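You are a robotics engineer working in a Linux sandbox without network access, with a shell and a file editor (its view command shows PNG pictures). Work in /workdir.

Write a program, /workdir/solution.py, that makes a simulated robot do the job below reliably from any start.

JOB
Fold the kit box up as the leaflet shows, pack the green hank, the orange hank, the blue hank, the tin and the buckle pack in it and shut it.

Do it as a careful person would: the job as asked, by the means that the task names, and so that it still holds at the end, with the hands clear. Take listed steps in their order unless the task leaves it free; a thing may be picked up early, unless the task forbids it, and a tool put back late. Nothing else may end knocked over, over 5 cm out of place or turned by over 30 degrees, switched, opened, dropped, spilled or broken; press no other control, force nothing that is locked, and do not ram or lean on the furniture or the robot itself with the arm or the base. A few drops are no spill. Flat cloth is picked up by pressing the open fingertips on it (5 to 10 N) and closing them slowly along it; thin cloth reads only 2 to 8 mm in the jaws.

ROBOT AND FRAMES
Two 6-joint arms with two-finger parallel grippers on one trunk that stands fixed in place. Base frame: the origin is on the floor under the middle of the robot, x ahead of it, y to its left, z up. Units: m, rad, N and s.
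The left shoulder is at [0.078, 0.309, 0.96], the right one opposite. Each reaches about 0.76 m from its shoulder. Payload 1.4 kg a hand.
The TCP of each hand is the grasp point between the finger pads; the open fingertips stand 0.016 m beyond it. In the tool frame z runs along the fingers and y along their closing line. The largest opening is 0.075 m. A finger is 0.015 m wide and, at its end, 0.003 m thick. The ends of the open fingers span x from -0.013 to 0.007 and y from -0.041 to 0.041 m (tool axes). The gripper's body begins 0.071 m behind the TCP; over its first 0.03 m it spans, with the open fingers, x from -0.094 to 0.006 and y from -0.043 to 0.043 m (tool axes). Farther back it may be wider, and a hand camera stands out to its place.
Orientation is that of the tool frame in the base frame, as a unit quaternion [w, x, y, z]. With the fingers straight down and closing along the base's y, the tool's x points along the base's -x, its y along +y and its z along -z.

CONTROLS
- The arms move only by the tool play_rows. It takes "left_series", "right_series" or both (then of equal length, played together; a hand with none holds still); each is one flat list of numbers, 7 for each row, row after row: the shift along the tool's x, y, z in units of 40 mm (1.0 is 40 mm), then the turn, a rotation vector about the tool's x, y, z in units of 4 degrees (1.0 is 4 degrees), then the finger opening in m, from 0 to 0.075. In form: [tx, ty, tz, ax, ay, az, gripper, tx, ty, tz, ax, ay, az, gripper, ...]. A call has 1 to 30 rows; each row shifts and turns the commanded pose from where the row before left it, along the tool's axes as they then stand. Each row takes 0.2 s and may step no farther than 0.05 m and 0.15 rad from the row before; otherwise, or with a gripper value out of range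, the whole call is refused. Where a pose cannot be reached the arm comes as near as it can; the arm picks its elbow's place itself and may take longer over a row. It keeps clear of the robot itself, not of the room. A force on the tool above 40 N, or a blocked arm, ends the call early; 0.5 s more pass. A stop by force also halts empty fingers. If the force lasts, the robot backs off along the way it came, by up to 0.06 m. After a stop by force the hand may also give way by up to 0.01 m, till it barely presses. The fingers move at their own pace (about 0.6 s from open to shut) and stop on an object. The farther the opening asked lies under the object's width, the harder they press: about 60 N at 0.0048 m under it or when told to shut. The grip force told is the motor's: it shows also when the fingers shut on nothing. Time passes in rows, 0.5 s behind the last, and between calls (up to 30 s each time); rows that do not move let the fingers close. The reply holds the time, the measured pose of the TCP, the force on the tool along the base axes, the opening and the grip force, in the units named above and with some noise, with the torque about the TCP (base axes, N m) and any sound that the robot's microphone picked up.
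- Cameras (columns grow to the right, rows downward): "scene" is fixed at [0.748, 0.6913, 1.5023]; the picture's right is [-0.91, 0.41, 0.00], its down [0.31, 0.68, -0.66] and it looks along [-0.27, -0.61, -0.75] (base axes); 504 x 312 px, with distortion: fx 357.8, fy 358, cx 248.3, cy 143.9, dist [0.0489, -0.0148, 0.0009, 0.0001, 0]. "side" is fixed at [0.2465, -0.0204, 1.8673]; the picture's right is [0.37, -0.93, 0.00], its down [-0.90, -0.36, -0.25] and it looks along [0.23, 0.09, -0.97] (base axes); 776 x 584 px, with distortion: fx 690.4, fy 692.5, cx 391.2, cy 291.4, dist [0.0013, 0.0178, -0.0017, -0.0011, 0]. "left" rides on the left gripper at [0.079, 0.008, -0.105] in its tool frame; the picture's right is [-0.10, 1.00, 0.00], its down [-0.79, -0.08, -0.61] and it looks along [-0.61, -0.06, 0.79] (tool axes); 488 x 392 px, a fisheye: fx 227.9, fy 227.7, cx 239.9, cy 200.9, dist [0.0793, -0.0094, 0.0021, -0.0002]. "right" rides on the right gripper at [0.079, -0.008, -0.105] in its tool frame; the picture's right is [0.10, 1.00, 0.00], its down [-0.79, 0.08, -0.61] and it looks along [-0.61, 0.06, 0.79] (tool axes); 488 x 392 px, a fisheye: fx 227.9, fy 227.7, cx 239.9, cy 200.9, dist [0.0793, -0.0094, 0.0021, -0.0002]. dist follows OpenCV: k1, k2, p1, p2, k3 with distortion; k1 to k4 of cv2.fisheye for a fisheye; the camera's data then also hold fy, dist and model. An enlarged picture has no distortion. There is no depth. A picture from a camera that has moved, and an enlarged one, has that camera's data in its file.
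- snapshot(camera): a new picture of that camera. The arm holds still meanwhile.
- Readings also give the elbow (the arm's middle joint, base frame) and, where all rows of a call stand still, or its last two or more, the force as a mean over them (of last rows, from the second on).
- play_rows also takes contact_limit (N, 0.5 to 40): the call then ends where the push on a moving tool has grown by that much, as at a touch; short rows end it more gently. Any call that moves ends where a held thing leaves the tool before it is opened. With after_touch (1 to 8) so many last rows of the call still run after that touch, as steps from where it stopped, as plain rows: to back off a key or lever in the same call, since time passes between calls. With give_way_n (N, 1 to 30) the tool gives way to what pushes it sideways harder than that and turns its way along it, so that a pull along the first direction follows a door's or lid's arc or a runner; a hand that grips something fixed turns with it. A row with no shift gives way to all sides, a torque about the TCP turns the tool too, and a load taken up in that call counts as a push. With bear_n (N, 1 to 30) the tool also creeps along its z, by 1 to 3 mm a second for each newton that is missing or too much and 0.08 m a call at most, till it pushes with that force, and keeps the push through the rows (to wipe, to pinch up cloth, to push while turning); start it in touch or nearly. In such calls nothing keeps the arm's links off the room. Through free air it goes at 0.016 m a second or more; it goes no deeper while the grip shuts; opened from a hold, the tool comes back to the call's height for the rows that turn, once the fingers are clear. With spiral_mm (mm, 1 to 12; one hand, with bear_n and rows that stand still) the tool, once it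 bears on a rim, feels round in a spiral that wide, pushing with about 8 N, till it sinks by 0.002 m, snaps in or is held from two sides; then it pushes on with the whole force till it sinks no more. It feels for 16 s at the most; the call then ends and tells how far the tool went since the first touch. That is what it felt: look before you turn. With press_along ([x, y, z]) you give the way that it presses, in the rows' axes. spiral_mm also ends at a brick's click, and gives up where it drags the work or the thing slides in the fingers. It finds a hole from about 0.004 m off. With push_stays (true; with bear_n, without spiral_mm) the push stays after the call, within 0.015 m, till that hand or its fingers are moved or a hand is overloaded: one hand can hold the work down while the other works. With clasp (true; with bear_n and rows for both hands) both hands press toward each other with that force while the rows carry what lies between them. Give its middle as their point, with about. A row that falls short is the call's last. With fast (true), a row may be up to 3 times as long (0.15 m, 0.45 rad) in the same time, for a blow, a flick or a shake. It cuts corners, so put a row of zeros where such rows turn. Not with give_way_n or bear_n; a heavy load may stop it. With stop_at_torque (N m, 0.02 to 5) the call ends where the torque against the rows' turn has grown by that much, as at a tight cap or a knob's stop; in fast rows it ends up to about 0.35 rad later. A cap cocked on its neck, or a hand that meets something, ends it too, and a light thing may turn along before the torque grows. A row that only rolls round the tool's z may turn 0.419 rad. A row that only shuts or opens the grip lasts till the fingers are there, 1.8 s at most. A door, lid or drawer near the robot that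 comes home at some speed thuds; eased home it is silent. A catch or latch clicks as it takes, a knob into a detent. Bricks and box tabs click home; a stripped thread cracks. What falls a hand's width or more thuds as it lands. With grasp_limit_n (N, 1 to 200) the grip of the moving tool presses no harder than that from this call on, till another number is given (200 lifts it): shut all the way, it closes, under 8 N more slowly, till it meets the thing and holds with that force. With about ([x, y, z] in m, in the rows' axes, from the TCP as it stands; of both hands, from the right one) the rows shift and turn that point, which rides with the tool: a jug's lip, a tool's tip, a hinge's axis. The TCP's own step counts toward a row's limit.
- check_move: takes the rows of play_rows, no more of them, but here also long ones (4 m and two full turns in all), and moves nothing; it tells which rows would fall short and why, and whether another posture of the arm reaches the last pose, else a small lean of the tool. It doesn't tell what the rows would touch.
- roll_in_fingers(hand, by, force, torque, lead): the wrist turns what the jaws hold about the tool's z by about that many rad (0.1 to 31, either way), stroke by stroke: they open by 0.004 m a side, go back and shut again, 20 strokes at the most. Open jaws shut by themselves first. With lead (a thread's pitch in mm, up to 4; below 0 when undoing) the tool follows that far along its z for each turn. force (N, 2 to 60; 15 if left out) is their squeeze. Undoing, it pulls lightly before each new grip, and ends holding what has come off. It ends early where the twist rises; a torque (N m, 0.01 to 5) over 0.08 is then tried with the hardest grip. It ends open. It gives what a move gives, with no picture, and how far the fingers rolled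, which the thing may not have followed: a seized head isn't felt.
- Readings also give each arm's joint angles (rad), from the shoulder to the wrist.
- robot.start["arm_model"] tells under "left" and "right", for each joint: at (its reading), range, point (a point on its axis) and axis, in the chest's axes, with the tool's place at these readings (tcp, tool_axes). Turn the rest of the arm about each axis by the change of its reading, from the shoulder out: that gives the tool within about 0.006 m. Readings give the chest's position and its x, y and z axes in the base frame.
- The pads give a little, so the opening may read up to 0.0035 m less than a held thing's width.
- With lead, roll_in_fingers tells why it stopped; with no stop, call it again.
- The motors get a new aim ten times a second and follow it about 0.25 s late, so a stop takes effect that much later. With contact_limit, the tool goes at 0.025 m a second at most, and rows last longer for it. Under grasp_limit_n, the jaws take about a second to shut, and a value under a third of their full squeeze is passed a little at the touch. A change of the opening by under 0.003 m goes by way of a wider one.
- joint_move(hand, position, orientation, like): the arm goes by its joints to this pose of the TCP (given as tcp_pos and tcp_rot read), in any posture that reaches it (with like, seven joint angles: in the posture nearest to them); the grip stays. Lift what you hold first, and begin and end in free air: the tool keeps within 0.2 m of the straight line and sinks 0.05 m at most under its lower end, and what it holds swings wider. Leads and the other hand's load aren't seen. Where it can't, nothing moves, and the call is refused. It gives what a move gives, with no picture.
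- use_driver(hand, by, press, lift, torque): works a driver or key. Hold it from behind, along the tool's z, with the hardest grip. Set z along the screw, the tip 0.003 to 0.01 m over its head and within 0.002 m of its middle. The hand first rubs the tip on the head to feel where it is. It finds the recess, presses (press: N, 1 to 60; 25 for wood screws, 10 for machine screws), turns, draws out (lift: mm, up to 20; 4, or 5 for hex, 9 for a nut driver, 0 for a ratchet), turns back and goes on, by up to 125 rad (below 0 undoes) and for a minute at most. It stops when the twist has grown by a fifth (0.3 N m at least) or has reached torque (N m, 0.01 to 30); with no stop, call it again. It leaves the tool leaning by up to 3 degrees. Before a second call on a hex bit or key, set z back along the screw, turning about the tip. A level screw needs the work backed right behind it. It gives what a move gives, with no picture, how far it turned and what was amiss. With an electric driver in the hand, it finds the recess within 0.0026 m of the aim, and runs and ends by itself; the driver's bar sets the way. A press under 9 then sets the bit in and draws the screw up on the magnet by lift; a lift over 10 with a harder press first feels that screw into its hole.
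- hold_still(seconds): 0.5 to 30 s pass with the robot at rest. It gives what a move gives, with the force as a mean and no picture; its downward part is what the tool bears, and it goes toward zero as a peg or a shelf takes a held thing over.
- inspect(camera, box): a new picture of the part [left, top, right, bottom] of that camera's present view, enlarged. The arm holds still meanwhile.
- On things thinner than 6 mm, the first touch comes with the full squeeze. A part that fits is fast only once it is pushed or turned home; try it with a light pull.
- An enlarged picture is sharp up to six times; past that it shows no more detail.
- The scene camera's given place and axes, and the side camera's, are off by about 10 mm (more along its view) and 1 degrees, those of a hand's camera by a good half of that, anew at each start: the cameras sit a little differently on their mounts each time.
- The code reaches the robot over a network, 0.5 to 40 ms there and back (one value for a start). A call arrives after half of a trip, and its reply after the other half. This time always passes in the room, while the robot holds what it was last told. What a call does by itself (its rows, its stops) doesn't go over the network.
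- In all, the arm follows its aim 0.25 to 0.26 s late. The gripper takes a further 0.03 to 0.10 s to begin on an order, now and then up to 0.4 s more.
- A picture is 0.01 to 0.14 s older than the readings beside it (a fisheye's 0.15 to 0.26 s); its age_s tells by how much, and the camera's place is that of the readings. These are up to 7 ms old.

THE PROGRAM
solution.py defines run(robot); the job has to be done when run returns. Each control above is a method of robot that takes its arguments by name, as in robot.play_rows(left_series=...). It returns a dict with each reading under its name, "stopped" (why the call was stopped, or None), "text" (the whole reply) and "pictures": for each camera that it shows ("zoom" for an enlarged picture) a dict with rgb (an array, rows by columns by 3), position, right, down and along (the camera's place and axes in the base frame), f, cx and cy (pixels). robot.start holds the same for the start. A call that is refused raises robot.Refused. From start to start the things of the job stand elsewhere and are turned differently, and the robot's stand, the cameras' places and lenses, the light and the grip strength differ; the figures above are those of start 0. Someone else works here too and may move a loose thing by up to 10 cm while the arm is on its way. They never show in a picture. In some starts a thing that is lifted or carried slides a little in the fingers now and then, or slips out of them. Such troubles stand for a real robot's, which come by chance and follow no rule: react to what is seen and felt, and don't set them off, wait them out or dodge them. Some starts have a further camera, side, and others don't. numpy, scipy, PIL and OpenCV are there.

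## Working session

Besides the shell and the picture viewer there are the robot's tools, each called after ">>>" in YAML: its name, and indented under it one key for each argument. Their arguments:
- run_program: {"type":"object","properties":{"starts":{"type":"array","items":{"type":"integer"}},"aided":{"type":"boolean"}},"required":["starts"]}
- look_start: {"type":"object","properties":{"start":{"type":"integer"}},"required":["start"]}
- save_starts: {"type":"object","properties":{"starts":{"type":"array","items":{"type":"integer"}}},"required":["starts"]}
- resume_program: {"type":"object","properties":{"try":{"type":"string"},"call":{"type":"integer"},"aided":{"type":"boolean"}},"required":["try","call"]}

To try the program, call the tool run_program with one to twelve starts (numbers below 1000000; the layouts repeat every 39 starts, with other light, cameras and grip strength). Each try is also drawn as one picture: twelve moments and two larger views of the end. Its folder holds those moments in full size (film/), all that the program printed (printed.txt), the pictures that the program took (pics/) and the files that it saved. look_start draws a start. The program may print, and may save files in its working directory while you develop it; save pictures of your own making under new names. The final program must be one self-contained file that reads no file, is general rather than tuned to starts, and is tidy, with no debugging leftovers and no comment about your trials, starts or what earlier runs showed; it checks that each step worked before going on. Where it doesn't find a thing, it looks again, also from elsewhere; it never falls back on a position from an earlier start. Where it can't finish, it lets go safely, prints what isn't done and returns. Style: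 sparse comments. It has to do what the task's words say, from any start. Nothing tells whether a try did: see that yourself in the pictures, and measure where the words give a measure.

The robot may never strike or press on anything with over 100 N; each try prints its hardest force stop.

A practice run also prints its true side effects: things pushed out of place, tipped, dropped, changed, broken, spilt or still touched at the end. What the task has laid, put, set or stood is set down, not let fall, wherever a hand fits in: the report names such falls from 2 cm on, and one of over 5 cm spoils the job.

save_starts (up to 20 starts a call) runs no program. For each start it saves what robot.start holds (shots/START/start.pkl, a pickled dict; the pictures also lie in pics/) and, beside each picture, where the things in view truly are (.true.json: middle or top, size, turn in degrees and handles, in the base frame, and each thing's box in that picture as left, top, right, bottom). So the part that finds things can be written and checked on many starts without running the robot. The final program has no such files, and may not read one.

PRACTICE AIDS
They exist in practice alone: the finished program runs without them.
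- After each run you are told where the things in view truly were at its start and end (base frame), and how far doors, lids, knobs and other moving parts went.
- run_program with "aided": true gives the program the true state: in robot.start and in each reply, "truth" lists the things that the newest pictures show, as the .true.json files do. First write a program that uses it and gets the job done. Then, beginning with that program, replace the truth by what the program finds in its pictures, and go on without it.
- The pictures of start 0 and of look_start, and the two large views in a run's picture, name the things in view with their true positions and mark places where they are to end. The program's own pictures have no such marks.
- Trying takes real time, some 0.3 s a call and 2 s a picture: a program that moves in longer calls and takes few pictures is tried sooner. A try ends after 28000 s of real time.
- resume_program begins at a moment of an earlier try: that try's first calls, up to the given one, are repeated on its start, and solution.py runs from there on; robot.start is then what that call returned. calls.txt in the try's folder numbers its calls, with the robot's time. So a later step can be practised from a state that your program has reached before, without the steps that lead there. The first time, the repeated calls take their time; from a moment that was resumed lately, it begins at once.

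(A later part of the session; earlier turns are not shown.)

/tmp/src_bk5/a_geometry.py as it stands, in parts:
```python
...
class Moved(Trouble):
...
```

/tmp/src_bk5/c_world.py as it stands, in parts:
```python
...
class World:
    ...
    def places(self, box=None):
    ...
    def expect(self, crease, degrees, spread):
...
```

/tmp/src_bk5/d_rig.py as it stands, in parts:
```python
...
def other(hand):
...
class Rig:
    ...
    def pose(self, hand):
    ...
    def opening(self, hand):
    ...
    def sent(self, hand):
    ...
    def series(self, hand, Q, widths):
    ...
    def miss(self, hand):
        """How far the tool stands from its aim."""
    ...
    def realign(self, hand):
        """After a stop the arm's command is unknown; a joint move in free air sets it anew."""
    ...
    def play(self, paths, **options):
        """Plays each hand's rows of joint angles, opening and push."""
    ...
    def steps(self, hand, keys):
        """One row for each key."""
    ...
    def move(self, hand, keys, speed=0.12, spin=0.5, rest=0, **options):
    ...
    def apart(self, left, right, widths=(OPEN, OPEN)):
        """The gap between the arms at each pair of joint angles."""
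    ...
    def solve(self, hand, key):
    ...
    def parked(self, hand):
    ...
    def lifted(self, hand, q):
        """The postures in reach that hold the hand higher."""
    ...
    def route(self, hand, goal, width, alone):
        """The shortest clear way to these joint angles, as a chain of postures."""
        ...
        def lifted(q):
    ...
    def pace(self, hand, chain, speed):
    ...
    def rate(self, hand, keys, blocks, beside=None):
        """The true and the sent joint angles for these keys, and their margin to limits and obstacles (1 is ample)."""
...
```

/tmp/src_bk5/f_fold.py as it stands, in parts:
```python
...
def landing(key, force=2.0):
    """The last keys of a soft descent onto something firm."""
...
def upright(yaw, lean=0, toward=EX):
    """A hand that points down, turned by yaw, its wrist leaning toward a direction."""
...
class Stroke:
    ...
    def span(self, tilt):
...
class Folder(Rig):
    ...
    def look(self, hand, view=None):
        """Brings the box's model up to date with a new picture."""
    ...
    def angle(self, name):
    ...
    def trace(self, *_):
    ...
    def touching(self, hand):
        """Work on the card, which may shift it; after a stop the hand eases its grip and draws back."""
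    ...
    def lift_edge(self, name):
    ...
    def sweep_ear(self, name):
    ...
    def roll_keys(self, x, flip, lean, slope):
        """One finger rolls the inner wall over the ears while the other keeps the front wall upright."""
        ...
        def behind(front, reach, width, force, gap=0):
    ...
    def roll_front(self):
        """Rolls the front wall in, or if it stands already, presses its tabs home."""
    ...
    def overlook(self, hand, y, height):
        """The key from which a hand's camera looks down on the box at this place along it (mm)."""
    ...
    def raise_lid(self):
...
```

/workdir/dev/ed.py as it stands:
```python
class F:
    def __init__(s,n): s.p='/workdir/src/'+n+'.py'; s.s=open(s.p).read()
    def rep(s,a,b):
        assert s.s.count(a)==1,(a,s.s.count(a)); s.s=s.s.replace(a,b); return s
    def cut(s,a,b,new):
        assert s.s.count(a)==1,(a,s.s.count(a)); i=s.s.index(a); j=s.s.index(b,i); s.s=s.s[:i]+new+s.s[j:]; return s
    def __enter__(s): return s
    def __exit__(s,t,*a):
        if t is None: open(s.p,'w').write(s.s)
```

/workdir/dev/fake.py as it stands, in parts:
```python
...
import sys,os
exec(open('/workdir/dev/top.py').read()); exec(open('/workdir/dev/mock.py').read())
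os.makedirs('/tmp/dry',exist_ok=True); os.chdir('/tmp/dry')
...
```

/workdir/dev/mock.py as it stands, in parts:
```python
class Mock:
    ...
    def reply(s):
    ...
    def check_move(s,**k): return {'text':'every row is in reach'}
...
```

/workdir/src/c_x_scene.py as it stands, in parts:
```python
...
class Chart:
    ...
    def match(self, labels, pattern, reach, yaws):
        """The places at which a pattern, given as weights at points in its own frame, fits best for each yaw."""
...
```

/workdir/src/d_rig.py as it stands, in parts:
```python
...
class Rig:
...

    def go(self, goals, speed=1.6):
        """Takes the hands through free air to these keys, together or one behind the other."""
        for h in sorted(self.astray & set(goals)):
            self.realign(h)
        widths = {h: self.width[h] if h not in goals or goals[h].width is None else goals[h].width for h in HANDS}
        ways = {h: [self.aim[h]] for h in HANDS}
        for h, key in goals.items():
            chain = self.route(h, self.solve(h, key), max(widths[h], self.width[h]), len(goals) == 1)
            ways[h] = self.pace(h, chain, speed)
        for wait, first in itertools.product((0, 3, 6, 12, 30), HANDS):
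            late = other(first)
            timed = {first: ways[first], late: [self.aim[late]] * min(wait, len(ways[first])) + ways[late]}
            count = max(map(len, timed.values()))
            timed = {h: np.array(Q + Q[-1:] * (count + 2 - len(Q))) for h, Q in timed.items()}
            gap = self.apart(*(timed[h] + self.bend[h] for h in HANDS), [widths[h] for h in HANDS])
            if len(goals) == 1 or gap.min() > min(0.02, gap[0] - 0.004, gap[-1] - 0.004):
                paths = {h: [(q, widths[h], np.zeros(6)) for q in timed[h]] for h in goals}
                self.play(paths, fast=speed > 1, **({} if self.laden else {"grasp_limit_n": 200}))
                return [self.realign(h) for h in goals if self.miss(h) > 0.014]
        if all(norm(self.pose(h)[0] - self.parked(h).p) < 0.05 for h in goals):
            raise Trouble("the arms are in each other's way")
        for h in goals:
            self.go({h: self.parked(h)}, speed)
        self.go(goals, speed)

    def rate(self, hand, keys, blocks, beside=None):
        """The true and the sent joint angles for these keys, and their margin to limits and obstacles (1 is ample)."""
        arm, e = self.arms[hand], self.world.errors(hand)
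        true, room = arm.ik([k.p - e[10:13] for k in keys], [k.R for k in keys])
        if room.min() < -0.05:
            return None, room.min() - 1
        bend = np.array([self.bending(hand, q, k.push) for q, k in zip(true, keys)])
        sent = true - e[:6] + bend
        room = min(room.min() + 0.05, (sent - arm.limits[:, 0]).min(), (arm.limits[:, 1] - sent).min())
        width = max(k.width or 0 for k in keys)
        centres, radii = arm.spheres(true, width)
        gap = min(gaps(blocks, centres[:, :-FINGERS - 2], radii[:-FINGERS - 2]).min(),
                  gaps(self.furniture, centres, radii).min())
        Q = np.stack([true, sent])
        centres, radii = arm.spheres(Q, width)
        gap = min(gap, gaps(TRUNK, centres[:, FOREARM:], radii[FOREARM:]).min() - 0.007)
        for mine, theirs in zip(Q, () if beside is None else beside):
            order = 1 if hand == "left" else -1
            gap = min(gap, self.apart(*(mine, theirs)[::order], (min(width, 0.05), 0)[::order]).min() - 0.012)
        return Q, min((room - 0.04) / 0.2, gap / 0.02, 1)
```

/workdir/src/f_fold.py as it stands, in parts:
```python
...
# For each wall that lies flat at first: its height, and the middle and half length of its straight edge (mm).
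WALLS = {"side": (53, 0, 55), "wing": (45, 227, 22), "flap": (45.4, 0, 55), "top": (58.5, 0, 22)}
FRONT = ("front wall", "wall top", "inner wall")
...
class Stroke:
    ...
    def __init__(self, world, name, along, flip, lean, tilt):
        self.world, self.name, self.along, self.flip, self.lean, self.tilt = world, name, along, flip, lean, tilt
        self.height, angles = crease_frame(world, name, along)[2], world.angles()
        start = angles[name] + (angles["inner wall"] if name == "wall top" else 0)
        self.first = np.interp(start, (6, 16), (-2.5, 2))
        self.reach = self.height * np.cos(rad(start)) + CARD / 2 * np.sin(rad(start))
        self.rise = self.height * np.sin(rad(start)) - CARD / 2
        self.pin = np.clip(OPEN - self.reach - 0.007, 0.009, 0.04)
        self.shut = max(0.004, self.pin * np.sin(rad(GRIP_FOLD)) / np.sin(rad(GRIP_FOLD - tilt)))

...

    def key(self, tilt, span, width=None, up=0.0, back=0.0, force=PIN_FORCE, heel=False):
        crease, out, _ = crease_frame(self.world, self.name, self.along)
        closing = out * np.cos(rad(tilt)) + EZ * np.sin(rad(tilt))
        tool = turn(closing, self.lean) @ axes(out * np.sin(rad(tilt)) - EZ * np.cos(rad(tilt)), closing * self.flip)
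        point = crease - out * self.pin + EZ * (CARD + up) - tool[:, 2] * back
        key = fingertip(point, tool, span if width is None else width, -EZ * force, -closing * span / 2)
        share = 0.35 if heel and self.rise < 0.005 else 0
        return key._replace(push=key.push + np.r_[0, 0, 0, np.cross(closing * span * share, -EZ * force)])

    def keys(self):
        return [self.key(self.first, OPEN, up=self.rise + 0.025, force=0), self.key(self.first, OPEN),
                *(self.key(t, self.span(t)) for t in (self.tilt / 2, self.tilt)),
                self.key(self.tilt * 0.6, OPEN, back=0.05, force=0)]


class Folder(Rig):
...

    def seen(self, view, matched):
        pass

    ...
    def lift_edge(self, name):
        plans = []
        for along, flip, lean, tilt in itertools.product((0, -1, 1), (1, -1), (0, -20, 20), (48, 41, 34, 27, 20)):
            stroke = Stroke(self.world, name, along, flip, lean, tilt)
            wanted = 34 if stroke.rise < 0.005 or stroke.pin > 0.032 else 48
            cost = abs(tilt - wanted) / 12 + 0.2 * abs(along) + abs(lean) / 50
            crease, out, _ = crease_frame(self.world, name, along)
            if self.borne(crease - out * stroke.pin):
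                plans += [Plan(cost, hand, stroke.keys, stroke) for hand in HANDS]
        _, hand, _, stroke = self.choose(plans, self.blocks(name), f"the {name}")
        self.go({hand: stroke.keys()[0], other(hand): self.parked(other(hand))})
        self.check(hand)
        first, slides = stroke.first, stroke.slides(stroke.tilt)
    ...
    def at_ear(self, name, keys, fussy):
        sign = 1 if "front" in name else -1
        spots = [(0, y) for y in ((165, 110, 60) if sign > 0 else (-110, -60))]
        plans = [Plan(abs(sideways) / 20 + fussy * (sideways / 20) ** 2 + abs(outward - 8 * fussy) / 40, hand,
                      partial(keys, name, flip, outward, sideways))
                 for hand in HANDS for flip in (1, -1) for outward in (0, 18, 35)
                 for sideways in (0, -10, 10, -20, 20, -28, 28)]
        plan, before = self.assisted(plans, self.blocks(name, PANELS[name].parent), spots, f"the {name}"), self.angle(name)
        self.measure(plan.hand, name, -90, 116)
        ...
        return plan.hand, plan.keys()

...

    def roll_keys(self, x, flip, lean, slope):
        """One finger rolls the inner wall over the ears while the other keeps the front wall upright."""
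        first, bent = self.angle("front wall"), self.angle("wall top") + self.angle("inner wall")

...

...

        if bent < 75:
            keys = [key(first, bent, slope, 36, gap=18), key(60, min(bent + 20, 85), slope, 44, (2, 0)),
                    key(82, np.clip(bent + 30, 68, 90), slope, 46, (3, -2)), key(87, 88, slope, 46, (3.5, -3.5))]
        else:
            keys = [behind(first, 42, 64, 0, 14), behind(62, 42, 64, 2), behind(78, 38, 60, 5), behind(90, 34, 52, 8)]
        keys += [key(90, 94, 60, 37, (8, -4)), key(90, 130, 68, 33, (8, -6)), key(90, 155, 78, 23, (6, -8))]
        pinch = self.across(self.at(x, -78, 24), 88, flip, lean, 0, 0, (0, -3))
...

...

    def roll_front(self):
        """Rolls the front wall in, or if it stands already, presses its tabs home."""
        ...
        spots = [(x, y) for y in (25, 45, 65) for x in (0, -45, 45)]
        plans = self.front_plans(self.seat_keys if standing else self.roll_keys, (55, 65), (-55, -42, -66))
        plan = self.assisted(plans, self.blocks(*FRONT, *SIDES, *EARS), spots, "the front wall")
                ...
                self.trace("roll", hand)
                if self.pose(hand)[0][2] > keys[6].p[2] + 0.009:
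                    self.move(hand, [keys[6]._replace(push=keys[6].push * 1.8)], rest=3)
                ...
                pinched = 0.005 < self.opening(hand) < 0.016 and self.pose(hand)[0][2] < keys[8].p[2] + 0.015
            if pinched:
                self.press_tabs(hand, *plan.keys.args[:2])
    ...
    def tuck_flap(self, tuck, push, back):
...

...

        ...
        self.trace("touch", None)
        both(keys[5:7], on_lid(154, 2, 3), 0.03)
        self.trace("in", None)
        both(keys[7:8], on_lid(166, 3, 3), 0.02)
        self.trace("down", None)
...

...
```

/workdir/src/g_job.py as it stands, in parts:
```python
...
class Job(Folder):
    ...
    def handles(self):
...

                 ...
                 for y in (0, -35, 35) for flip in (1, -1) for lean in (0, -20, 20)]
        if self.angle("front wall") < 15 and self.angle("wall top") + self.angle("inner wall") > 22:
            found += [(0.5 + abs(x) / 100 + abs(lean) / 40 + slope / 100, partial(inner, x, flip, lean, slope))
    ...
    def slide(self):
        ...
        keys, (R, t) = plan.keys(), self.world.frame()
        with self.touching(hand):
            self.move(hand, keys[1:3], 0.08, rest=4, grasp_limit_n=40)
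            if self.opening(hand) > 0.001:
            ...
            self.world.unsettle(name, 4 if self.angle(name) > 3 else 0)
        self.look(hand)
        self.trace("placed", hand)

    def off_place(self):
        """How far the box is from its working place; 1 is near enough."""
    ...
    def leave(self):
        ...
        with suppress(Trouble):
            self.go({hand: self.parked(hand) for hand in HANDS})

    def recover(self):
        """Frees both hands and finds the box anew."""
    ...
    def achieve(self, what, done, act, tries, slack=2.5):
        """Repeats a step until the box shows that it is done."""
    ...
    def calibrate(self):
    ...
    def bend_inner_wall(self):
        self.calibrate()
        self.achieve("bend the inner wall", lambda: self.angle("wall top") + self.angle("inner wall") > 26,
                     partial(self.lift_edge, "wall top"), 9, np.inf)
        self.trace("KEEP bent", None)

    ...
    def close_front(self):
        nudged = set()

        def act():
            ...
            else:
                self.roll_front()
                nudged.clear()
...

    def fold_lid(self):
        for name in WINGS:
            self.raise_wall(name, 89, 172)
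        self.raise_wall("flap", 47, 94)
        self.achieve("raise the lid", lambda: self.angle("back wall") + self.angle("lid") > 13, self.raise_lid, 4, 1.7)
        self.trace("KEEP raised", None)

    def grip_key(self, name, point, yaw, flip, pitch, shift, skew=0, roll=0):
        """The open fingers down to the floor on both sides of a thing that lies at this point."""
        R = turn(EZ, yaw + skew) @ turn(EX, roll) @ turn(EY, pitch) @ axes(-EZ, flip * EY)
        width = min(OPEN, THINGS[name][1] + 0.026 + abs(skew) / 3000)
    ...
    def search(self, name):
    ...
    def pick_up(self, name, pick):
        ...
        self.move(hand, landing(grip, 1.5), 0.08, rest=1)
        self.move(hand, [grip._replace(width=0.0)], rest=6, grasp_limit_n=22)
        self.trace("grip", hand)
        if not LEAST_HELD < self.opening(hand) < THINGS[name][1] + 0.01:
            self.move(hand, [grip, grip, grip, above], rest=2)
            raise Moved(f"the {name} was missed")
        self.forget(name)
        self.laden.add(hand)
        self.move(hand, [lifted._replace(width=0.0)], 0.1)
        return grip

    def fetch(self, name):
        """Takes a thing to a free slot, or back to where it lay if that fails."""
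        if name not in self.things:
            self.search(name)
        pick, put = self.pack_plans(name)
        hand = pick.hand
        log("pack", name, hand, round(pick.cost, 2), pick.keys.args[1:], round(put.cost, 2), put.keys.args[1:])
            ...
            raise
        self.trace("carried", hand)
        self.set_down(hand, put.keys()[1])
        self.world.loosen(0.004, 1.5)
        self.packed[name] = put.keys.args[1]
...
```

View /workdir/pics/a.png

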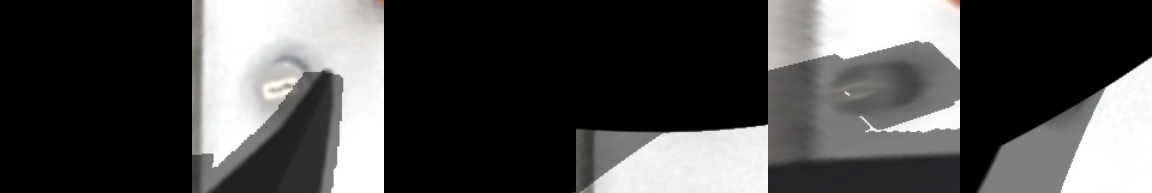

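```bash
cd /workdir; python3 dev/sm.py 092; grep -h -B2 "WHY" runs/092_start17/log.txt runs/092_start6/log.txt runs/092_start36/log.txt runs/092_start1/log.txt | grep -v "^spot" | cut -c1-330 | head -60
```

```text
092_start1 bent[sss]54#34 rs[Ssso]122#69 ls[sso]172#95 lfe[tw]205#112 rfe[tw]230#126 lbe[tw]263#145 rbe[tw]293#162 lifte[L]316#172 <TROUBLE close the front wall no way to reach the front wall with both hands@316> tray[SR]358#193 <stop@389  row 12 (left hand): the held thing left the tool> lw[sSso]422#223 rw[sso]467#244 flap[sso]512#265 raise[U]532#275 gh[p]558#289 oh[p]576#301 bh[p]598#315 tin[p]619#327 bp[p]641#340 tin[p]676#365 tin[p]714#393 packe[]717#396 <GAVE UP could not shut the lid@797> SDDSSS end 818 

092_start17 bent[sss]53#34 rs[Sssoo]132#74 <stop@164  row 10 (right hand):  40 N > ls[sSso]199#109 lfe[tw]224#123 rfe[tw]253#140 lbe[tw]289#160 rbe[tw]320#177 lifte[L]342#187 tray[oR]396#213 lw[Ssso]458#242 <stop@484 WHY ['right hand out of reach, approached as far as the arm can: row 1> <TROUBLE raise the right wing an arm fell short of its aim@484> <stop@484 WHY ['right hand out of reach, approached as far as the arm can: row 5> rw[sso]525#276 flap[sso]570#297 <stop@601  row 5 (right hand):  40 N > raise[UUU]629#325 gh[p]654#340 oh[p]674#353 bh[pp]703#369 tin[p]724#382 bp[p]745#394 tin[p]778#419 tin[p]811#445 tin[p]845#471 tin[p]878#496 tin[p]918#524 <TROUBLE pack the things the tin was not found@918> tin[p]1006#605 tin[p]1044#634 tin[p]1080#663 <GAVE UP could not pack the things@1080>  end 1089 

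092_start36 bent[ssss]66#40 ls[SSsso]144#85 rs[sssso]219#124 lfe[tw]251#143 rfe[tw]279#159 lbe[tw]316#179 rbe[tw]346#196 lifte[L]369#206 tray[RRRR]474#256 <TROUBLE raise the left wing no way to reach the left wing@474> lw[SsssSssSo]598#314 rw[so]633#329 flap[sso]677#350 raise[U]697#360 gh[p]723#373 oh[pp]752#389 bh[p]774#404 tin[p]796#418 bp[p]818#431 packe[]824#436 <TROUBLE shut the lid the box is not as expected@865> <TROUBLE shut the lid the box is not as expected@946> <GAVE UP could not shut the lid@990> SDSDDSD end 997 

092_start6 bent[sss]54#34 ls[Ssso]119#70 <stop@143  row 10 (right hand):  40 N > rs[sso]182#103 lfe[tw]215#120 rfe[tw]241#134 lbe[tw]276#154 rbe[ttw]323#182 lifte[L]346#192 <stop@369  row 1 (left hand):  40 N > <stop@399  row 14 (left hand):  40 N > tray[RRRRR]456#248 <stop@463  row 5 (right hand):  40 N > <stop@484  row 13 (right hand):  40 N > lw[ssso]531#286 <TROUBLE raise the right wing no way to reach the right wing@531> <stop@570 WHY ["right hand out of reach, approached as far as the arm can: row 1> <TROUBLE raise the right wing an arm fell short of its aim@570> <stop@570 WHY ['left hand out of reach, approached as far as the arm can: row 9 > <TROUBLE raise the right wing an arm fell short of its aim@570> <stop@570 WHY ["right hand out of reach, approached as far as the arm can: row 1> <TROUBLE raise the right wing an arm fell short of its aim@570> <stop@570 WHY ['left hand out of reach, approached as far as the arm can: row 9 > <TROUBLE raise the right wing an arm fell short of its aim@570> rw[Sssoo]692#364 flap[so]724#379 raise[U]745#389 gh[p]770#403 oh[p]790#415 bh[p]812#427 tin[p]835#442 bp[p]855#454 packe[]858#457 <stop@866  row 16 (right hand): the held thing left the tool> <GAVE UP could not shut the lid@1025> DSDDDSSD end 1032 

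  stroke left side flip 1 lean 0 tilt 34 along 0 pin 17.1 shut 12.8
164 gripped R tip -122 2 2 | miss 4 -2 2 | F -2 1 24 | w 65.8 g 14 {'left side': 18, 'wall top': 6, 'inner wall': 46, 'right side': 89} [(0.414, -0.08, 3.0, 0)]
WHY ['stops so far: 1, the hardest at 40 N', 'stopped in row 10 (right hand): the force on the tool passed its limit at 40 N (the readings are from after the stop); the commanded pose is now the measured one']
--
  look 92 left 1.00 {'front wall': 90, 'wall top': 89, 'inner wall': 89, 'left side': 90, 'left front ear': 89, 'left back ear': 91, 'left wing': 101, 'right side': 90, 'right front ear': 89, 'right back ear': 98, 'right wing': 25} [411.144 -79.286   1.245]
484 after L tip 107 223 82 | miss 1 1 0 | F -5 1 -0 | w 74.9 g 0 stops so far: 1, the hardest at 40 N {'right lid wing': 25, 'right back ear': 96, 'left lid wing': 101, 'right side': 90, 'left back ear': 60, 'wall top': 85} [(0.417, -0.082, 1.0, 0)]
WHY ['right hand out of reach, approached as far as the arm can: row 10 (row 10: the arm would meet the other arm; short by 0.008 m and 0.017 rad)', 'stops so far: 1, the hardest at 40 N']
TROUBLE raise the right wing an arm fell short of its aim
WHY ['right hand out of reach, approached as far as the arm can: row 5 (row 5: the arm would meet the other arm; short by 0.006 m and 0.0 rad)', 'stops so far: 1, the hardest at 40 N']
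--
raise left (-1, 1, -25)
601 up L tip -98 154 140 | miss 4 -37 5 | F -3 9 -7 | w 2.2 g 33 R tip -4 -24 10 | miss 4 2 -7 | F -1 -3 25 | w 0.0 g 10 stops so far: 1, the hardest at 40 N {'left lid wing': 92, 'inner wall': 95, 'front wall': 90, 'wall top': 84, 'right front ear': 90, 'left front ear': 90, 'lid': 47, 'right side': 90, 'left side': 89} [(0.416
WHY ['stops so far: 2, the hardest at 40 N', 'stopped in row 5 (right hand): the force on the tool passed its limit at 40 N (the readings are from after the stop); the commanded pose is now the measured one']
--
  stroke right side flip 1 lean 0 tilt 34 along 0 pin 15.5 shut 11.6
143 gripped R tip 122 3 1 | miss -2 -3 2 | F 1 4 25 | w 68.5 g 12 {'right side': 5, 'right back ear': 1, 'wall top': 19, 'inner wall': 12, 'left side': 93} [(0.362, 0.042, 170.0, 0)]
WHY ['stops so far: 1, the hardest at 40 N', 'stopped in row 10 (right hand): the force on the tool passed its limit at 40 N (the readings are from after the stop); the commanded pose is now the measured one']
--
363 pinch L tip 56 -73 37 | miss -1 -5 -13 | F 2 -3 12 | w 13.9 g 56 stops so far: 1, the hardest at 40 N {'right front ear': 91, 'wall top': 99, 'front wall': 90, 'inner wall': 58, 'left back ear': 95, 'right back ear': 96, 'right side': 91, 'left side': 91} [(0.374, 0.04, 167.0, 0)]
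369 press 28 L tip 64 -71 27 | miss -9 -7 -10 | F -12 0 29 | w 17.7 g 15 stops so far: 1, the hardest at 40 N {'right front ear': 90, 'wall top': 98, 'front wall': 90, 'inner wall': 59, 'left back ear': 95, 'right back ear': 96, 'right side': 91, 'left side': 91} [(0.374, 0.04, 167.0, 0)]
WHY ['stops so far: 2, the hardest at 40 N', 'stopped in row 1 (left hand): the force on the tool passed its limit at 40 N (the readings are from after the stop); the commanded pose is now the measured one']
--
  look 77 left 0.96 {'front wall': 47, 'wall top': 14, 'inner wall': 61, 'left side': 91, 'left front ear': 95, 'left back ear': 98, 'right side': 91, 'right front ear': 97, 'right back ear': 101} [370.767  47.369 169.248]
roll left (55, -1, 0, 65) 0.81
WHY ['stops so far: 3, the hardest at 40 N', 'stopped in row 14 (left hand): the force on the tool passed its limit at 40 N (the readings are from after the stop); the commanded pose is now the measured one']
--
  stroke left wing flip -1 lean 0 tilt 34 along 0 pin 23.0 shut 17.3
463 gripped R tip -127 224 15 | miss 19 3 -13 | F 5 3 26 | w 47.7 g 0 stops so far: 3, the hardest at 40 N {'left back ear': 95, 'left side': 91, 'right back ear': 95, 'wall top': 89} [(0.368, 0.024, 169.0, 0)]
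WHY ['stops so far: 4, the hardest at 40 N', 'stopped in row 5 (right hand): the force on the tool passed its limit at 40 N (the readings are from after the stop); the commanded pose is now the measured one']
--
484 after R tip -106 228 84 | miss 0 -0 -1 | F -1 0 -1 | w 74.8 g 0 stops so far: 4, the hardest at 40 N {'left lid wing': 7, 'left back ear': 95, 'left side': 91, 'right back ear': 95, 'wall top': 89} [(0.368, 0.025, 169.0, 0)]
  look 89 right 0.98 {'front wall': 88, 'wall top': 89, 'inner wall': 89, 'left side': 91, 'left front ear': 89, 'left back ear': 98, 'left wing': 7, 'right side': 91, 'right front ear': 89, 'right back ear': 105} [364.467  36.389 170.76 ]
WHY ['stops so far: 5, the hardest at 40 N', 'stopped in row 13 (right hand): the force on the tool passed its limit at 40 N (the readings are from after the stop); the commanded pose is now the measured one']
--
  look 102 right 0.98 {'front wall': 90, 'wall top': 87, 'inner wall': 89, 'left side': 91, 'left front ear': 89, 'left back ear': 98, 'left wing': 102, 'right side': 92, 'right front ear': 89, 'right back ear': 105, 'right wing': 27} [393.704  44.451 172.694]
570 after R tip 118 203 84 | miss 1 2 -2 | F -3 -1 -0 | w 74.6 g 0 stops so far: 5, the hardest at 40 N {'right lid wing': 27, 'right back ear': 95, 'right side': 91, 'left lid wing': 101, 'left back ear': 95, 'wall top': 89} [(0.399, 0.033, 171.0, 0)]
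WHY ["right hand out of reach, approached as far as the arm can: row 12 (row 12: the arm would meet the robot's body; short by 0.007 m and 0.087 rad)", 'stops so far: 5, the hardest at 40 N']
TROUBLE raise the right wing an arm fell short of its aim
  look 103 right 0.99 {'front wall': 89, 'wall top': 86, 'inner wall': 89, 'left side': 92, 'left front ear': 89, 'left back ear': 98, 'left wing': 101, 'right side': 91, 'right front ear': 89, 'right back ear': 109, 'right wing': 27} [394.712  44.208 172.508]
WHY ['left hand out of reach, approached as far as the arm can: row 9 (row 9: the arm would meet the other arm; short by 0.038 m and 0.105 rad)', 'stops so far: 5, the hardest at 40 N']
TROUBLE raise the right wing an arm fell short of its aim
  look 104 right 0.99 {'front wall': 89, 'wall top': 84, 'inner wall': 89, 'left side': 92, 'left front ear': 89, 'left back ear': 98, 'left wing': 101, 'right side': 92, 'right front ear': 89, 'right back ear': 114, 'right wing': 27} [394.88   44.122 172.547]
WHY ["right hand out of reach, approached as far as the arm can: row 11 (row 11: the arm would meet the robot's body; short by 0.006 m and 0.052 rad)", 'stops so far: 5, the hardest at 40 N']
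TROUBLE raise the right wing an arm fell short of its aim
  look 105 right 1.00 {'front wall': 90, 'wall top': 82, 'inner wall': 89, 'left side': 92, 'left front ear': 86, 'left back ear': 97, 'left wing': 101, 'right side': 91, 'right front ear': 85, 'right back ear': 119, 'right wing': 27} [394.289  44.269 172.569]
WHY ['left hand out of reach, approached as far as the arm can: row 9 (row 9: the arm would meet the other arm; short by 0.004 m and 0.0 rad)', 'stops so far: 5, the hardest at 40 N']
--
  look 136 left 0.84 {'front wall': 89, 'wall top': 68, 'inner wall': 88, 'back wall': 18, 'lid': -2, 'flap': 56, 'left side': 91, 'left front ear': 86, 'left back ear': 99, 'left wing': 100, 'right side': 91, 'right front ear': 85, 'right back ear': 114, 'right wing': 101} [386.798  48.709 174.014]
866 hold L tip -1 -76 53 | miss 1 -2 4 | F -1 -5 18 | w 0.2 g 0 R tip 8 301 82 | miss -6 -1 3 | F -1 1 0 | w 2.5 g 24 stops so far: 5, the hardest at 40 N {'lid flap': 47, 'wall top': 88, 'front wall': 90, 'inner wall': 92, 'left front ear': 90, 'right front ear': 90, 'lid': -3, 'left side': 90, 'right lid wing': 90} [(0.375, 0.
WHY ['stops so far: 5, the hardest at 40 N', 'stopped in row 16 (right hand): the held thing left the tool; the commanded pose is now the measured one']
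--
  stroke left wing flip -1 lean 20 tilt 41 along 0 pin 24.3 shut 18.0
389 gripped L tip -115 233 2 | miss 8 -6 2 | F -1 -1 23 | w 64.8 g 10 {'left lid wing': 15, 'left back ear': 95, 'left side': 90, 'right back ear': 95, 'wall top': 87} [(0.411, -0.048, -1.0, 0)]
WHY ['stopped in row 12 (left hand): the held thing left the tool; the commanded pose is now the measured one']
```

```bash
cd /workdir; cat > /tmp/sg.py <<'E'
import re,sys,glob,ast,numpy as np
H={'side':53,'wing':45,'flap':45.4,'top':58.5}
for d in sorted(glob.glob('/workdir/runs/%s*'%sys.argv[1])):
    L=open(d+'/log.txt').read().split('\n')
    for i,l in enumerate(L):
        m=re.match(r'  stroke (.*) flip (\S+) lean (\S+) tilt (\S+) along (\S+) pin (\S+)',l)
        if not m: continue
        name=m[1]; g=L[i+1]; w=re.search(r'w ([\d.]+) g (\d+)',g)
        def ang(x):
            t=re.search(r"\{.*\}",x); 
            if not t: return np.nan
            t=ast.literal_eval(t[0]); k={'left wing':'left lid wing','right wing':'right lid wing','flap':'lid flap'}.get(name,name)
            return t.get(k,t.get(name,0))+(t.get('inner wall',0) if name=='wall top' else 0)
        prev=next(x for x in L[i::-1] if x.startswith('  look')); nxt=next((x for x in L[i+2:] if x.startswith('  look')),'')
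        a=ang(prev); span=float(m[6])+H[name.split()[-1]]*np.cos(np.radians(a))
        print(d[14:],g.split()[0],g.split()[2],name,'f',m[2],'l',m[3],'t',m[4],'pin',m[6],'z',g.split()[6],'w-span %.1f'%(float(w[1])-span),'g',w[2],a,'->',ang(nxt),'STOP' if L[i+2].startswith('WHY') else '')
E
python3 /tmp/sg.py 092 | cut -c10-
```

```text
1 24 R wall top f -1 l 20 t 34 pin 9.5 z -4 w-span -3.1 g 16 0 -> 10 
1 36 R wall top f -1 l 20 t 48 pin 10.1 z -3 w-span -5.2 g 12 9 -> 25 
1 48 R wall top f -1 l 20 t 48 pin 14.1 z -1 w-span -2.0 g 10 24 -> 34 
1 75 L right side f 1 l -20 t 34 pin 15.0 z -4 w-span 2.4 g 10 0 -> 9 
1 87 L right side f 1 l -20 t 48 pin 15.4 z -2 w-span 3.9 g 10 9 -> 25 
1 130 L left side f -1 l 0 t 34 pin 15.0 z -2 w-span -3.4 g 13 0 -> 17 
1 142 L left side f -1 l 20 t 41 pin 16.9 z 0 w-span -5.3 g 11 17 -> 24 
1 366 L left wing f -1 l 0 t 34 pin 23.0 z -1 w-span -4.2 g 11 0 -> 16 
1 389 L left wing f -1 l 20 t 41 pin 24.3 z 2 w-span -3.0 g 10 15 -> 24 STOP
1 429 L right wing f -1 l 0 t 34 pin 23.0 z -5 w-span -3.3 g 16 0 -> 10 
1 441 L right wing f -1 l 0 t 48 pin 23.4 z -4 w-span -0.4 g 10 9 -> 22 
1 475 L flap f 1 l 0 t 34 pin 22.6 z -3 w-span 0.2 g 15 0 -> 18 
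1 487 L flap f 1 l -20 t 48 pin 24.4 z -1 w-span -0.9 g 11 18 -> 27 
17 23 R wall top f -1 l 0 t 34 pin 9.5 z -1 w-span -1.1 g 11 0 -> 10 
17 35 R wall top f -1 l 0 t 48 pin 10.2 z -1 w-span -2.6 g 15 10 -> 26 
17 47 R wall top f -1 l 0 t 48 pin 14.7 z 1 w-span 0.1 g 15 25 -> 59 
17 73 R right side f 1 l 0 t 34 pin 15.0 z -4 w-span -2.7 g 11 0 -> 10 
17 84 R right side f 1 l 0 t 48 pin 15.6 z -2 w-span -2.0 g 14 10 -> 22 
17 141 R left side f 1 l 0 t 34 pin 15.0 z -1 w-span -2.1 g 9 0 -> 17 
17 164 R left side f 1 l 0 t 34 pin 17.1 z 2 w-span -2.0 g 14 17 -> 25 STOP
17 418 L left wing f -1 l 0 t 34 pin 23.0 z -2 w-span -3.8 g 15 0 -> 11 
17 430 L left wing f -1 l 0 t 41 pin 23.5 z -1 w-span -1.9 g 14 10 -> 23 
17 465 L right wing f -1 l 0 t 34 pin 23.0 z -6 w-span -2.8 g 15 0 -> 10 
17 477 L right wing f -1 l 0 t 48 pin 23.5 z -4 w-span -0.9 g 16 9 -> 25 
17 533 L flap f 1 l 0 t 34 pin 22.6 z -3 w-span -1.1 g 15 0 -> 9 
17 545 L flap f 1 l -20 t 48 pin 22.9 z -4 w-span -2.6 g 15 9 -> 25 
36 24 L wall top f 1 l -20 t 34 pin 9.5 z -1 w-span -2.5 g 11 0 -> 9 
36 36 L wall top f 1 l -20 t 48 pin 10.0 z -2 w-span -1.1 g 12 8 -> 20 
36 47 L wall top f 1 l -20 t 48 pin 12.4 z -1 w-span -0.9 g 10 19 -> 24 
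36 59 L wall top f 1 l -20 t 48 pin 14.1 z -1 w-span -0.0 g 9 24 -> 26 
36 99 L left side f 1 l -20 t 34 pin 15.0 z -1 w-span -2.0 g 8 0 -> 14 
36 110 L left side f 1 l -20 t 48 pin 16.3 z 1 w-span -0.6 g 11 14 -> 25 
36 150 L right side f -1 l 0 t 34 pin 15.0 z -1 w-span -4.0 g 9 0 -> 6 
36 162 L right side f -1 l 0 t 27 pin 15.1 z -2 w-span 3.7 g 13 4 -> 5 
36 174 L right side f -1 l 0 t 34 pin 15.1 z -2 w-span -0.5 g 12 4 -> 17 
36 186 L right side f -1 l 20 t 48 pin 16.8 z 1 w-span 2.6 g 10 17 -> 27 
36 495 R left wing f -1 l 0 t 34 pin 23.0 z 2 w-span 4.7 g 10 0 -> 2 
36 508 R left wing f -1 l 20 t 34 pin 23.0 z 5 w-span 3.6 g 14 -2 -> 2 
36 523 R left wing f 1 l 0 t 34 pin 23.0 z 3 w-span 2.0 g 16 2 -> 12 
36 549 R left wing f -1 l 0 t 41 pin 23.6 z 3 w-span 2.4 g 8 9 -> 14 
36 561 R left wing f -1 l 20 t 48 pin 23.9 z 6 w-span 0.6 g 10 14 -> 21 
36 606 R right wing f 1 l 0 t 34 pin 23.0 z 1 w-span -1.6 g 9 0 -> 30 
36 641 R flap f -1 l 0 t 34 pin 22.6 z 2 w-span 1.7 g 10 0 -> 16 
36 652 R flap f -1 l 0 t 41 pin 24.0 z 4 w-span 1.8 g 16 16 -> 22 
6 24 L wall top f 1 l 0 t 34 pin 9.5 z -2 w-span -2.0 g 10 0 -> 10 
6 36 L wall top f 1 l 0 t 48 pin 10.2 z -1 w-span -2.9 g 14 9 -> 20 
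6 47 L wall top f 1 l 0 t 48 pin 12.8 z 1 w-span -0.2 g 8 20 -> 27 
6 73 L left side f 1 l 0 t 34 pin 15.0 z -5 w-span 2.3 g 16 0 -> 18 
6 85 L left side f 1 l -20 t 48 pin 17.2 z -1 w-span 0.4 g 12 18 -> 28 
6 131 R right side f 1 l 0 t 34 pin 15.0 z 1 w-span -2.3 g 11 0 -> 9 
6 143 R right side f 1 l 0 t 34 pin 15.5 z 1 w-span 0.7 g 12 9 -> 22 STOP
6 463 R left wing f -1 l 0 t 34 pin 23.0 z 15 w-span -20.3 g 0 0 -> 2 STOP
6 478 R left wing f -1 l 20 t 34 pin 23.0 z 1 w-span -1.0 g 15 0 -> 7 
6 505 R left wing f 1 l 0 t 41 pin 23.4 z 0 w-span 0.6 g 15 7 -> 21 
6 552 R right wing f 1 l 20 t 34 pin 23.0 z 1 w-span -0.2 g 15 0 -> 19 
6 564 R right wing f 1 l 0 t 48 pin 25.0 z 3 w-span -0.8 g 16 18 -> 27 
6 700 R flap f -1 l 0 t 34 pin 22.6 z -1 w-span -1.1 g 14 0 -> 21 
```

```bash
cd /workdir; python3 /tmp/ti.py 092_start6 | cut -c1-200; python3 /tmp/ti.py 092_start36 | cut -c1-200;  python3 /tmp/ti.py 092_start1/ | cut -c1-200
```

```text
092_start6

   stroke wall top flip 1 lean 0 tilt 34 along 0 pin 9.5 shut 7.1: after -/6/3 
   stroke wall top flip 1 lean 0 tilt 48 along 0 pin 10.2 shut 7.6: after -/11/9 
   stroke wall top flip 1 lean 0 tilt 48 along 0 pin 12.8 shut 9.6: after -/14/11 KEEP -/14/11 
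   lift left (25, -1, 15, 52): pinched -/29/22 lift 82/11/4 lifted 40/18/12 
   roll left (55, -1, 0, 55) 0.35: roll 91/73/28 pinch 90/99/58 rolled 50/57/33 
   roll left (55, -1, 0, 55) 0.36: roll 67/-4/112 pinch 75/3/112 rolled 47/15/61 
   roll left (55, -1, 0, 65) 0.81: rolled 51/26/64 
   roll left (55, -1, -15, 55) 0.86: roll 68/-6/110 harder 70/-7/110 pinch 69/8/110 rolled 49/10/63 
   roll left (55, -1, -15, 55) 0.83: roll 91/43/84 pinch 90/70/110 rolled 90/89/91
092_start36

   stroke wall top flip 1 lean -20 tilt 34 along 0 pin 9.5 shut 7.1: after -/5/3 
   stroke wall top flip 1 lean -20 tilt 48 along 0 pin 10.0 shut 7.4: after -/12/7 
   stroke wall top flip 1 lean -20 tilt 48 along 1 pin 12.4 shut 9.2: after -/15/8 
   stroke wall top flip 1 lean -20 tilt 48 along 1 pin 14.1 shut 10.5: after -/17/9 KEEP -/17/9 
   lift left (25, -1, 0, 52): pinched 2/32/17 lift 86/10/2 lifted -/18/8 
   roll left (55, -1, 0, 55) 0.07: roll 91/70/24 harder 91/71/24 pinch 89/89/74 rolled 50/52/42 
   roll left (55, -1, 0, 55) 0.15: roll 68/-5/120 pinch 78/-/119 rolled 49/13/66 
   roll left (55, -1, -15, 55) 0.64: roll 70/-9/106 pinch 65/14/106 rolled 48/8/66 
   roll left (55, -1, 0, 55) 0.15: roll 91/35/92 pinch 90/58/122 rolled 90/88/92
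092_start1/arrivals.txtTraceback (most recent call last):
  File "/tmp/ti.py", line 4, in <module>
    for l in open(d+'/log.txt'):
             ~~~~^^^^^^^^^^^^^^
NotADirectoryError: [Errno 20] Not a directory: '/workdir/runs/092_start1/arrivals.txt/log.txt'
```

```bash
cd /workdir; grep -n "^class .*(\(Exception\|Trouble\|Moved\))" -A2 src/*.py; python3 - <<'E'
import sys; sys.path.insert(0,'/workdir/dev')
from ed import F
with F('f_fold') as f:
    f.rep('''WALLS = {"side": (53, 0, 55), "wing": (45, 227, 22), "flap": (45.4, 0, 55), "top": (58.5, 0, 22)}''',
          '''WALLS = {"side": (53, 0, 55), "wing": (45, 227, 22), "flap": (45.4, 0, 55), "top": (58.5, 0, 22), "wall": (51.6, 0, 22)}''')
    f.rep('''        self.pin = np.clip(OPEN - self.reach - 0.007, 0.009, 0.04)
''','''        self.pin = 0.003 if name == "inner wall" else np.clip(OPEN - self.reach - 0.007, 0.009, 0.04)
        self.open = min(OPEN, self.reach + self.pin + 0.012)
''')
    f.rep("force=PIN_FORCE, heel=False):","force=PIN_FORCE, heel=0.0):")
    f.rep("share = 0.35 if heel and self.rise < 0.005 else 0","share = heel * (self.rise < 0.005)")
    f.rep('''        return [self.key(self.first, OPEN, up=self.rise + 0.025, force=0), self.key(self.first, OPEN),''',
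          '''        return [self.key(self.first, self.open, up=self.rise + 0.025, force=0), self.key(self.first, self.open),''')
    f.rep("self.key(self.tilt * 0.6, OPEN, back=0.05, force=0)]","self.key(self.tilt * 0.6, self.open, back=0.05, force=0)]")
    f.rep("stroke.pin > 0.032 else 48","stroke.pin > 0.032 else 48")
    f.rep("wanted = 34 if stroke.rise < 0.005 or stroke.pin > 0.032 else 48",'wanted = 34 if name != "inner wall" and (stroke.rise < 0.005 or stroke.pin > 0.032) else 48')
    f.cut('''        with self.touching(hand):
            self.move(hand, [*landing(stroke.key(first, OPEN''','''        self.look(hand)
        self.trace("after", hand)

    def holds''','''        grip, wide = partial(stroke.key, first, stroke.span(first), 0.02, force=24), stroke.open
        with self.touching(hand):
            self.move(hand, [*landing(stroke.key(first, wide, force=0)), stroke.key(first, wide, force=24, heel=0.35),
                             grip(heel=0.35)], rest=4, grasp_limit_n=14)
            self.trace("gripped", hand, stroke)
            if self.opening(hand) > stroke.span(first) + 0.002:
                self.move(hand, [grip(heel=0.15)], rest=3)
                self.trace("eased", hand)
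            keys = [stroke.key(t, stroke.span(t), stroke.shut, force=PIN_FORCE - 4 * (i > 13)) for i, t in enumerate(tilts)]
            keys += [stroke.key(back, wide, force=force) for force in (20, 18, 10, 0)]
            self.play({hand: self.steps(hand, keys)}, grasp_limit_n=PIN_GRIP, fast=True)
            self.move(hand, [stroke.key(back, wide, back=0.035, force=0), stroke.key(15, OPEN, up=0.07, force=0)],
                      0.2, 0.7, rest=2)
        if name == "wall top":
            self.world.expect(name, 0.3 * angle, 3)
            self.world.expect("inner wall", 0.7 * angle, 10)
        else:
            self.world.expect(name, angle, 12)
''')
    f.rep("    def roll_keys(self, x, flip, lean, slope):\n        \"\"\"One finger rolls the inner wall over the ears while the other keeps the front wall upright.\"\"\"",
          "    def roll_keys(self, x, flip, lean, slope, rebend=False):\n        \"\"\"One finger rolls the inner wall over the ears while the other keeps the front wall upright.\n\n        With rebend, the front wall leads: that moves the bend from the first crease of its top to the second.\n        \"\"\"")
    f.rep('''        if bent < 75:
            keys = [key(first, bent, slope, 36, gap=18), key(60, min(bent + 20, 85), slope, 44, (2, 0)),
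                    key(82, np.clip(bent + 30, 68, 90), slope, 46, (3, -2)), key(87, 88, slope, 46, (3.5, -3.5))]
        else:
            keys = [behind(first, 42, 64, 0, 14), behind(62, 42, 64, 2), behind(78, 38, 60, 5), behind(90, 34, 52, 8)]
''','''        if rebend:
            keys = [behind(first, 42, 64, 0, 14), behind(62, 42, 64, 2), behind(78, 38, 60, 5), behind(90, 34, 52, 8)]
        else:
            keys = [key(first, bent, slope, 36, gap=18), key(60, min(bent + 20, 85), slope, 44, (2, 0)),
                    key(82, np.clip(bent + 30, 68, 90), slope, 46, (3, -2)), key(87, 88, slope, 46, (3.5, -3.5))]
''')
    f.rep('''    def roll_front(self):''','''    def roll_front(self, rebend):''')
    f.rep("self.seat_keys if standing else self.roll_keys, (55","self.seat_keys if standing else partial(self.roll_keys, rebend=rebend), (55")
    f.cut('''                if self.pose(hand)[0][2] > keys[6].p[2] + 0.009:''','''            if pinched:''','''            if not standing and self.opening(hand) < 0.045:
                if self.pose(hand)[0][2] > keys[6].p[2] + 0.009:
                    self.move(hand, [keys[6]._replace(push=keys[6].push * 1.8)], rest=3)
                    self.trace("harder", hand)
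                self.move(hand, keys[7:9], 0.06, rest=5)
                self.trace("pinch", hand)
                pinched = 0.005 < self.opening(hand) < 0.012 and self.pose(hand)[0][2] < keys[8].p[2] + 0.015
''')
    f.rep("on_lid(154, 2, 3), 0.03)","on_lid(154, 3, 3), 0.03)")
    f.rep("on_lid(166, 3, 3), 0.02)","on_lid(166, 5.5, 4), 0.02)")
    f.rep('''        self.go({hand: self.parked(hand) for hand in HANDS})
        self.go({front: self.overlook(front, -90, 170)})
''','''        self.go({rear: self.parked(rear), front: tuck.keys()[2]})
''')
    f.rep('''        spots = [(0, y) for y in ((165, 110, 60) if sign > 0 else (-110, -60))]
''','''        spots = [(0, y) for y in ((165, 110, 60) if sign > 0 else (-110, -60) if self.angle("front wall") < 15 else (-22, 10))]
''')
with F('g_job') as f:
    f.cut('''        self.calibrate()
        self.achieve("bend the inner wall"''','''        self.trace("KEEP bent"''','''        strokes = []

        def act():
            strokes.append("inner wall" if self.bent() > 6 else "wall top")
            self.lift_edge(strokes[-1])

        self.calibrate()
        self.achieve("bend the inner wall", lambda: self.bent() > 33 - len(strokes), act, 9, np.inf)
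''')
    f.rep('''self.angle("wall top") + self.angle("inner wall") > 22''','self.bent() > 22')
    f.rep("        nudged = set()\n","        nudged, rebend = set(), itertools.cycle((False, True))\n")
    f.rep("self.roll_front()","self.roll_front(next(rebend) and self.bent() > 70)")
    f.rep('''        self.achieve("raise the lid", lambda: self.angle("back wall") + self.angle("lid") > 13, self.raise_lid, 4, 1.7)
''','''        self.achieve("raise the lid", lambda: self.angle("back wall") + self.angle("lid") > 13, act, 7, 1.7)
''')
    f.rep('''    def fold_lid(self):
''','''    def fold_lid(self):
        def act():
            # An ear that has come out again would jam the back wall.
            ear = min(EARS[2:], key=self.angle)
            if self.angle(ear) < 82:
                self.sweep_ear(ear)
            else:
                self.raise_lid()

''')
    f.rep('''        self.move(hand, [grip._replace(width=0.0)], rest=6, grasp_limit_n=22)
''','''        self.move(hand, [grip._replace(width=0.0)], rest=6, grasp_limit_n=22)
        for _ in range(5):
            if self.reply[hand + "_grip_force"] < 13:
                self.wait(0.5)
''')
    f.rep('''        self.move(hand, [lifted._replace(width=0.0)], 0.1)
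        return grip
''','''        self.move(hand, [lifted._replace(width=0.0)], 0.1)
        self.still_held(hand, name)
        return grip

    def still_held(self, hand, name):
        if self.opening(hand) < LEAST_HELD:
            self.laden.discard(hand)
            raise Moved(f"the {name} has slipped out")
''')
    f.rep('''        self.trace("carried", hand)
''','''        self.trace("carried", hand)
        self.still_held(hand, name)
''')
with F('f_fold') as f:
    f.rep('''self.angle("front wall"), self.angle("wall top") + self.angle("inner wall")''','''self.angle("front wall"), self.bent()''')
    f.rep('''    def seen(self, view, matched):''','''    def bent(self):
        """The angle between the front wall and the inner wall."""
        return self.angle("wall top") + self.angle("inner wall")

    def seen(self, view, matched):''')
with F('d_rig') as f:
    f.cut('''    def go(self, goals, speed=1.6):''','''    def rate(self''','''    def in_reach(self, timed):
        """Whether the robot, which keeps clear of itself, would follow these joint paths."""
        rows = {}
        for h, Q in timed.items():
            picks = np.linspace(0, len(Q) - 1, min(len(Q), 30)).round().astype(int)
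            rows[h + "_series"] = self.series(h, np.vstack([self.sent(h), Q[picks]]), [self.width[h]] * 30).ravel().tolist()
        try:
            return "short" not in self.robot.check_move(**rows)["text"]
        except self.robot.Refused:
            return True

    def travel(self, goals, speed, checked=True):
        """Takes the hands to these keys, together or one behind the other; tells whether there was a way."""
        widths = {h: self.width[h] if h not in goals or goals[h].width is None else goals[h].width for h in HANDS}
        ways = {h: [self.aim[h]] for h in HANDS}
        for h, key in goals.items():
            chain = self.route(h, self.solve(h, key), max(widths[h], self.width[h]), len(goals) == 1)
            ways[h] = self.pace(h, chain, speed)
        for wait, first in [(0, "left"), *itertools.product((3, 6, 12, 30) * (len(goals) - 1), HANDS)]:
            late = other(first)
            timed = {first: ways[first], late: [self.aim[late]] * min(wait, len(ways[first])) + ways[late]}
            count = max(map(len, timed.values()))
            timed = {h: np.array(Q + Q[-1:] * (count + 2 - len(Q))) for h, Q in timed.items()}
            gap = self.apart(*(timed[h] + self.bend[h] for h in HANDS), [widths[h] for h in HANDS])
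            clear = len(goals) == 1 or gap.min() > min(0.02, gap[0] - 0.004, gap[-1] - 0.004)
            if clear and (not checked or self.in_reach({h: timed[h] for h in goals})):
                paths = {h: [(q, widths[h], np.zeros(6)) for q in timed[h]] for h in goals}
                self.play(paths, fast=speed > 1, **({} if self.laden else {"grasp_limit_n": 200}))
                for h in goals:
                    if self.miss(h) > 0.014:
                        self.realign(h)
                return True
        return False

    def go(self, goals, speed=1.6):
        """Takes the hands through free air to these keys, if need be by way of their parking places."""
        for h in sorted(self.astray & set(goals)):
            self.realign(h)
        if self.travel(goals, speed):
            return
        log("detour", list(goals))
        waiting = list(goals)
        for checked in (True, True, False):
            waiting = [h for h in waiting if not self.travel({h: self.parked(h)}, speed, checked)]
        if not self.travel(goals, speed):
            raise Moved("the robot is in its own way")

''')
E
grep -n "class .*Trouble" -A2 src/*.py | head -30
```

```text
src/a_geometry.py:21:class Trouble(Exception):
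src/a_geometry.py-22-    pass
src/a_geometry.py-23-
--
src/a_geometry.py:25:class Stopped(Trouble):
src/a_geometry.py-26-    pass
src/a_geometry.py-27-
--
src/a_geometry.py:29:class Lost(Trouble):
src/a_geometry.py-30-    pass
src/a_geometry.py-31-
--
src/a_geometry.py:33:class Moved(Trouble):
src/a_geometry.py-34-    pass
src/a_geometry.py-35-
--
src/a_geometry.py:37:class OutOfReach(Trouble):
src/a_geometry.py-38-    pass
src/a_geometry.py-39-
src/a_geometry.py:21:class Trouble(Exception):
src/a_geometry.py-22-    pass
src/a_geometry.py-23-
--
src/a_geometry.py:25:class Stopped(Trouble):
src/a_geometry.py-26-    pass
src/a_geometry.py-27-
--
src/a_geometry.py:29:class Lost(Trouble):
src/a_geometry.py-30-    pass
src/a_geometry.py-31-
--
src/a_geometry.py:33:class Moved(Trouble):
src/a_geometry.py-34-    pass
src/a_geometry.py-35-
--
src/a_geometry.py:37:class OutOfReach(Trouble):
src/a_geometry.py-38-    pass
src/a_geometry.py-39-
```

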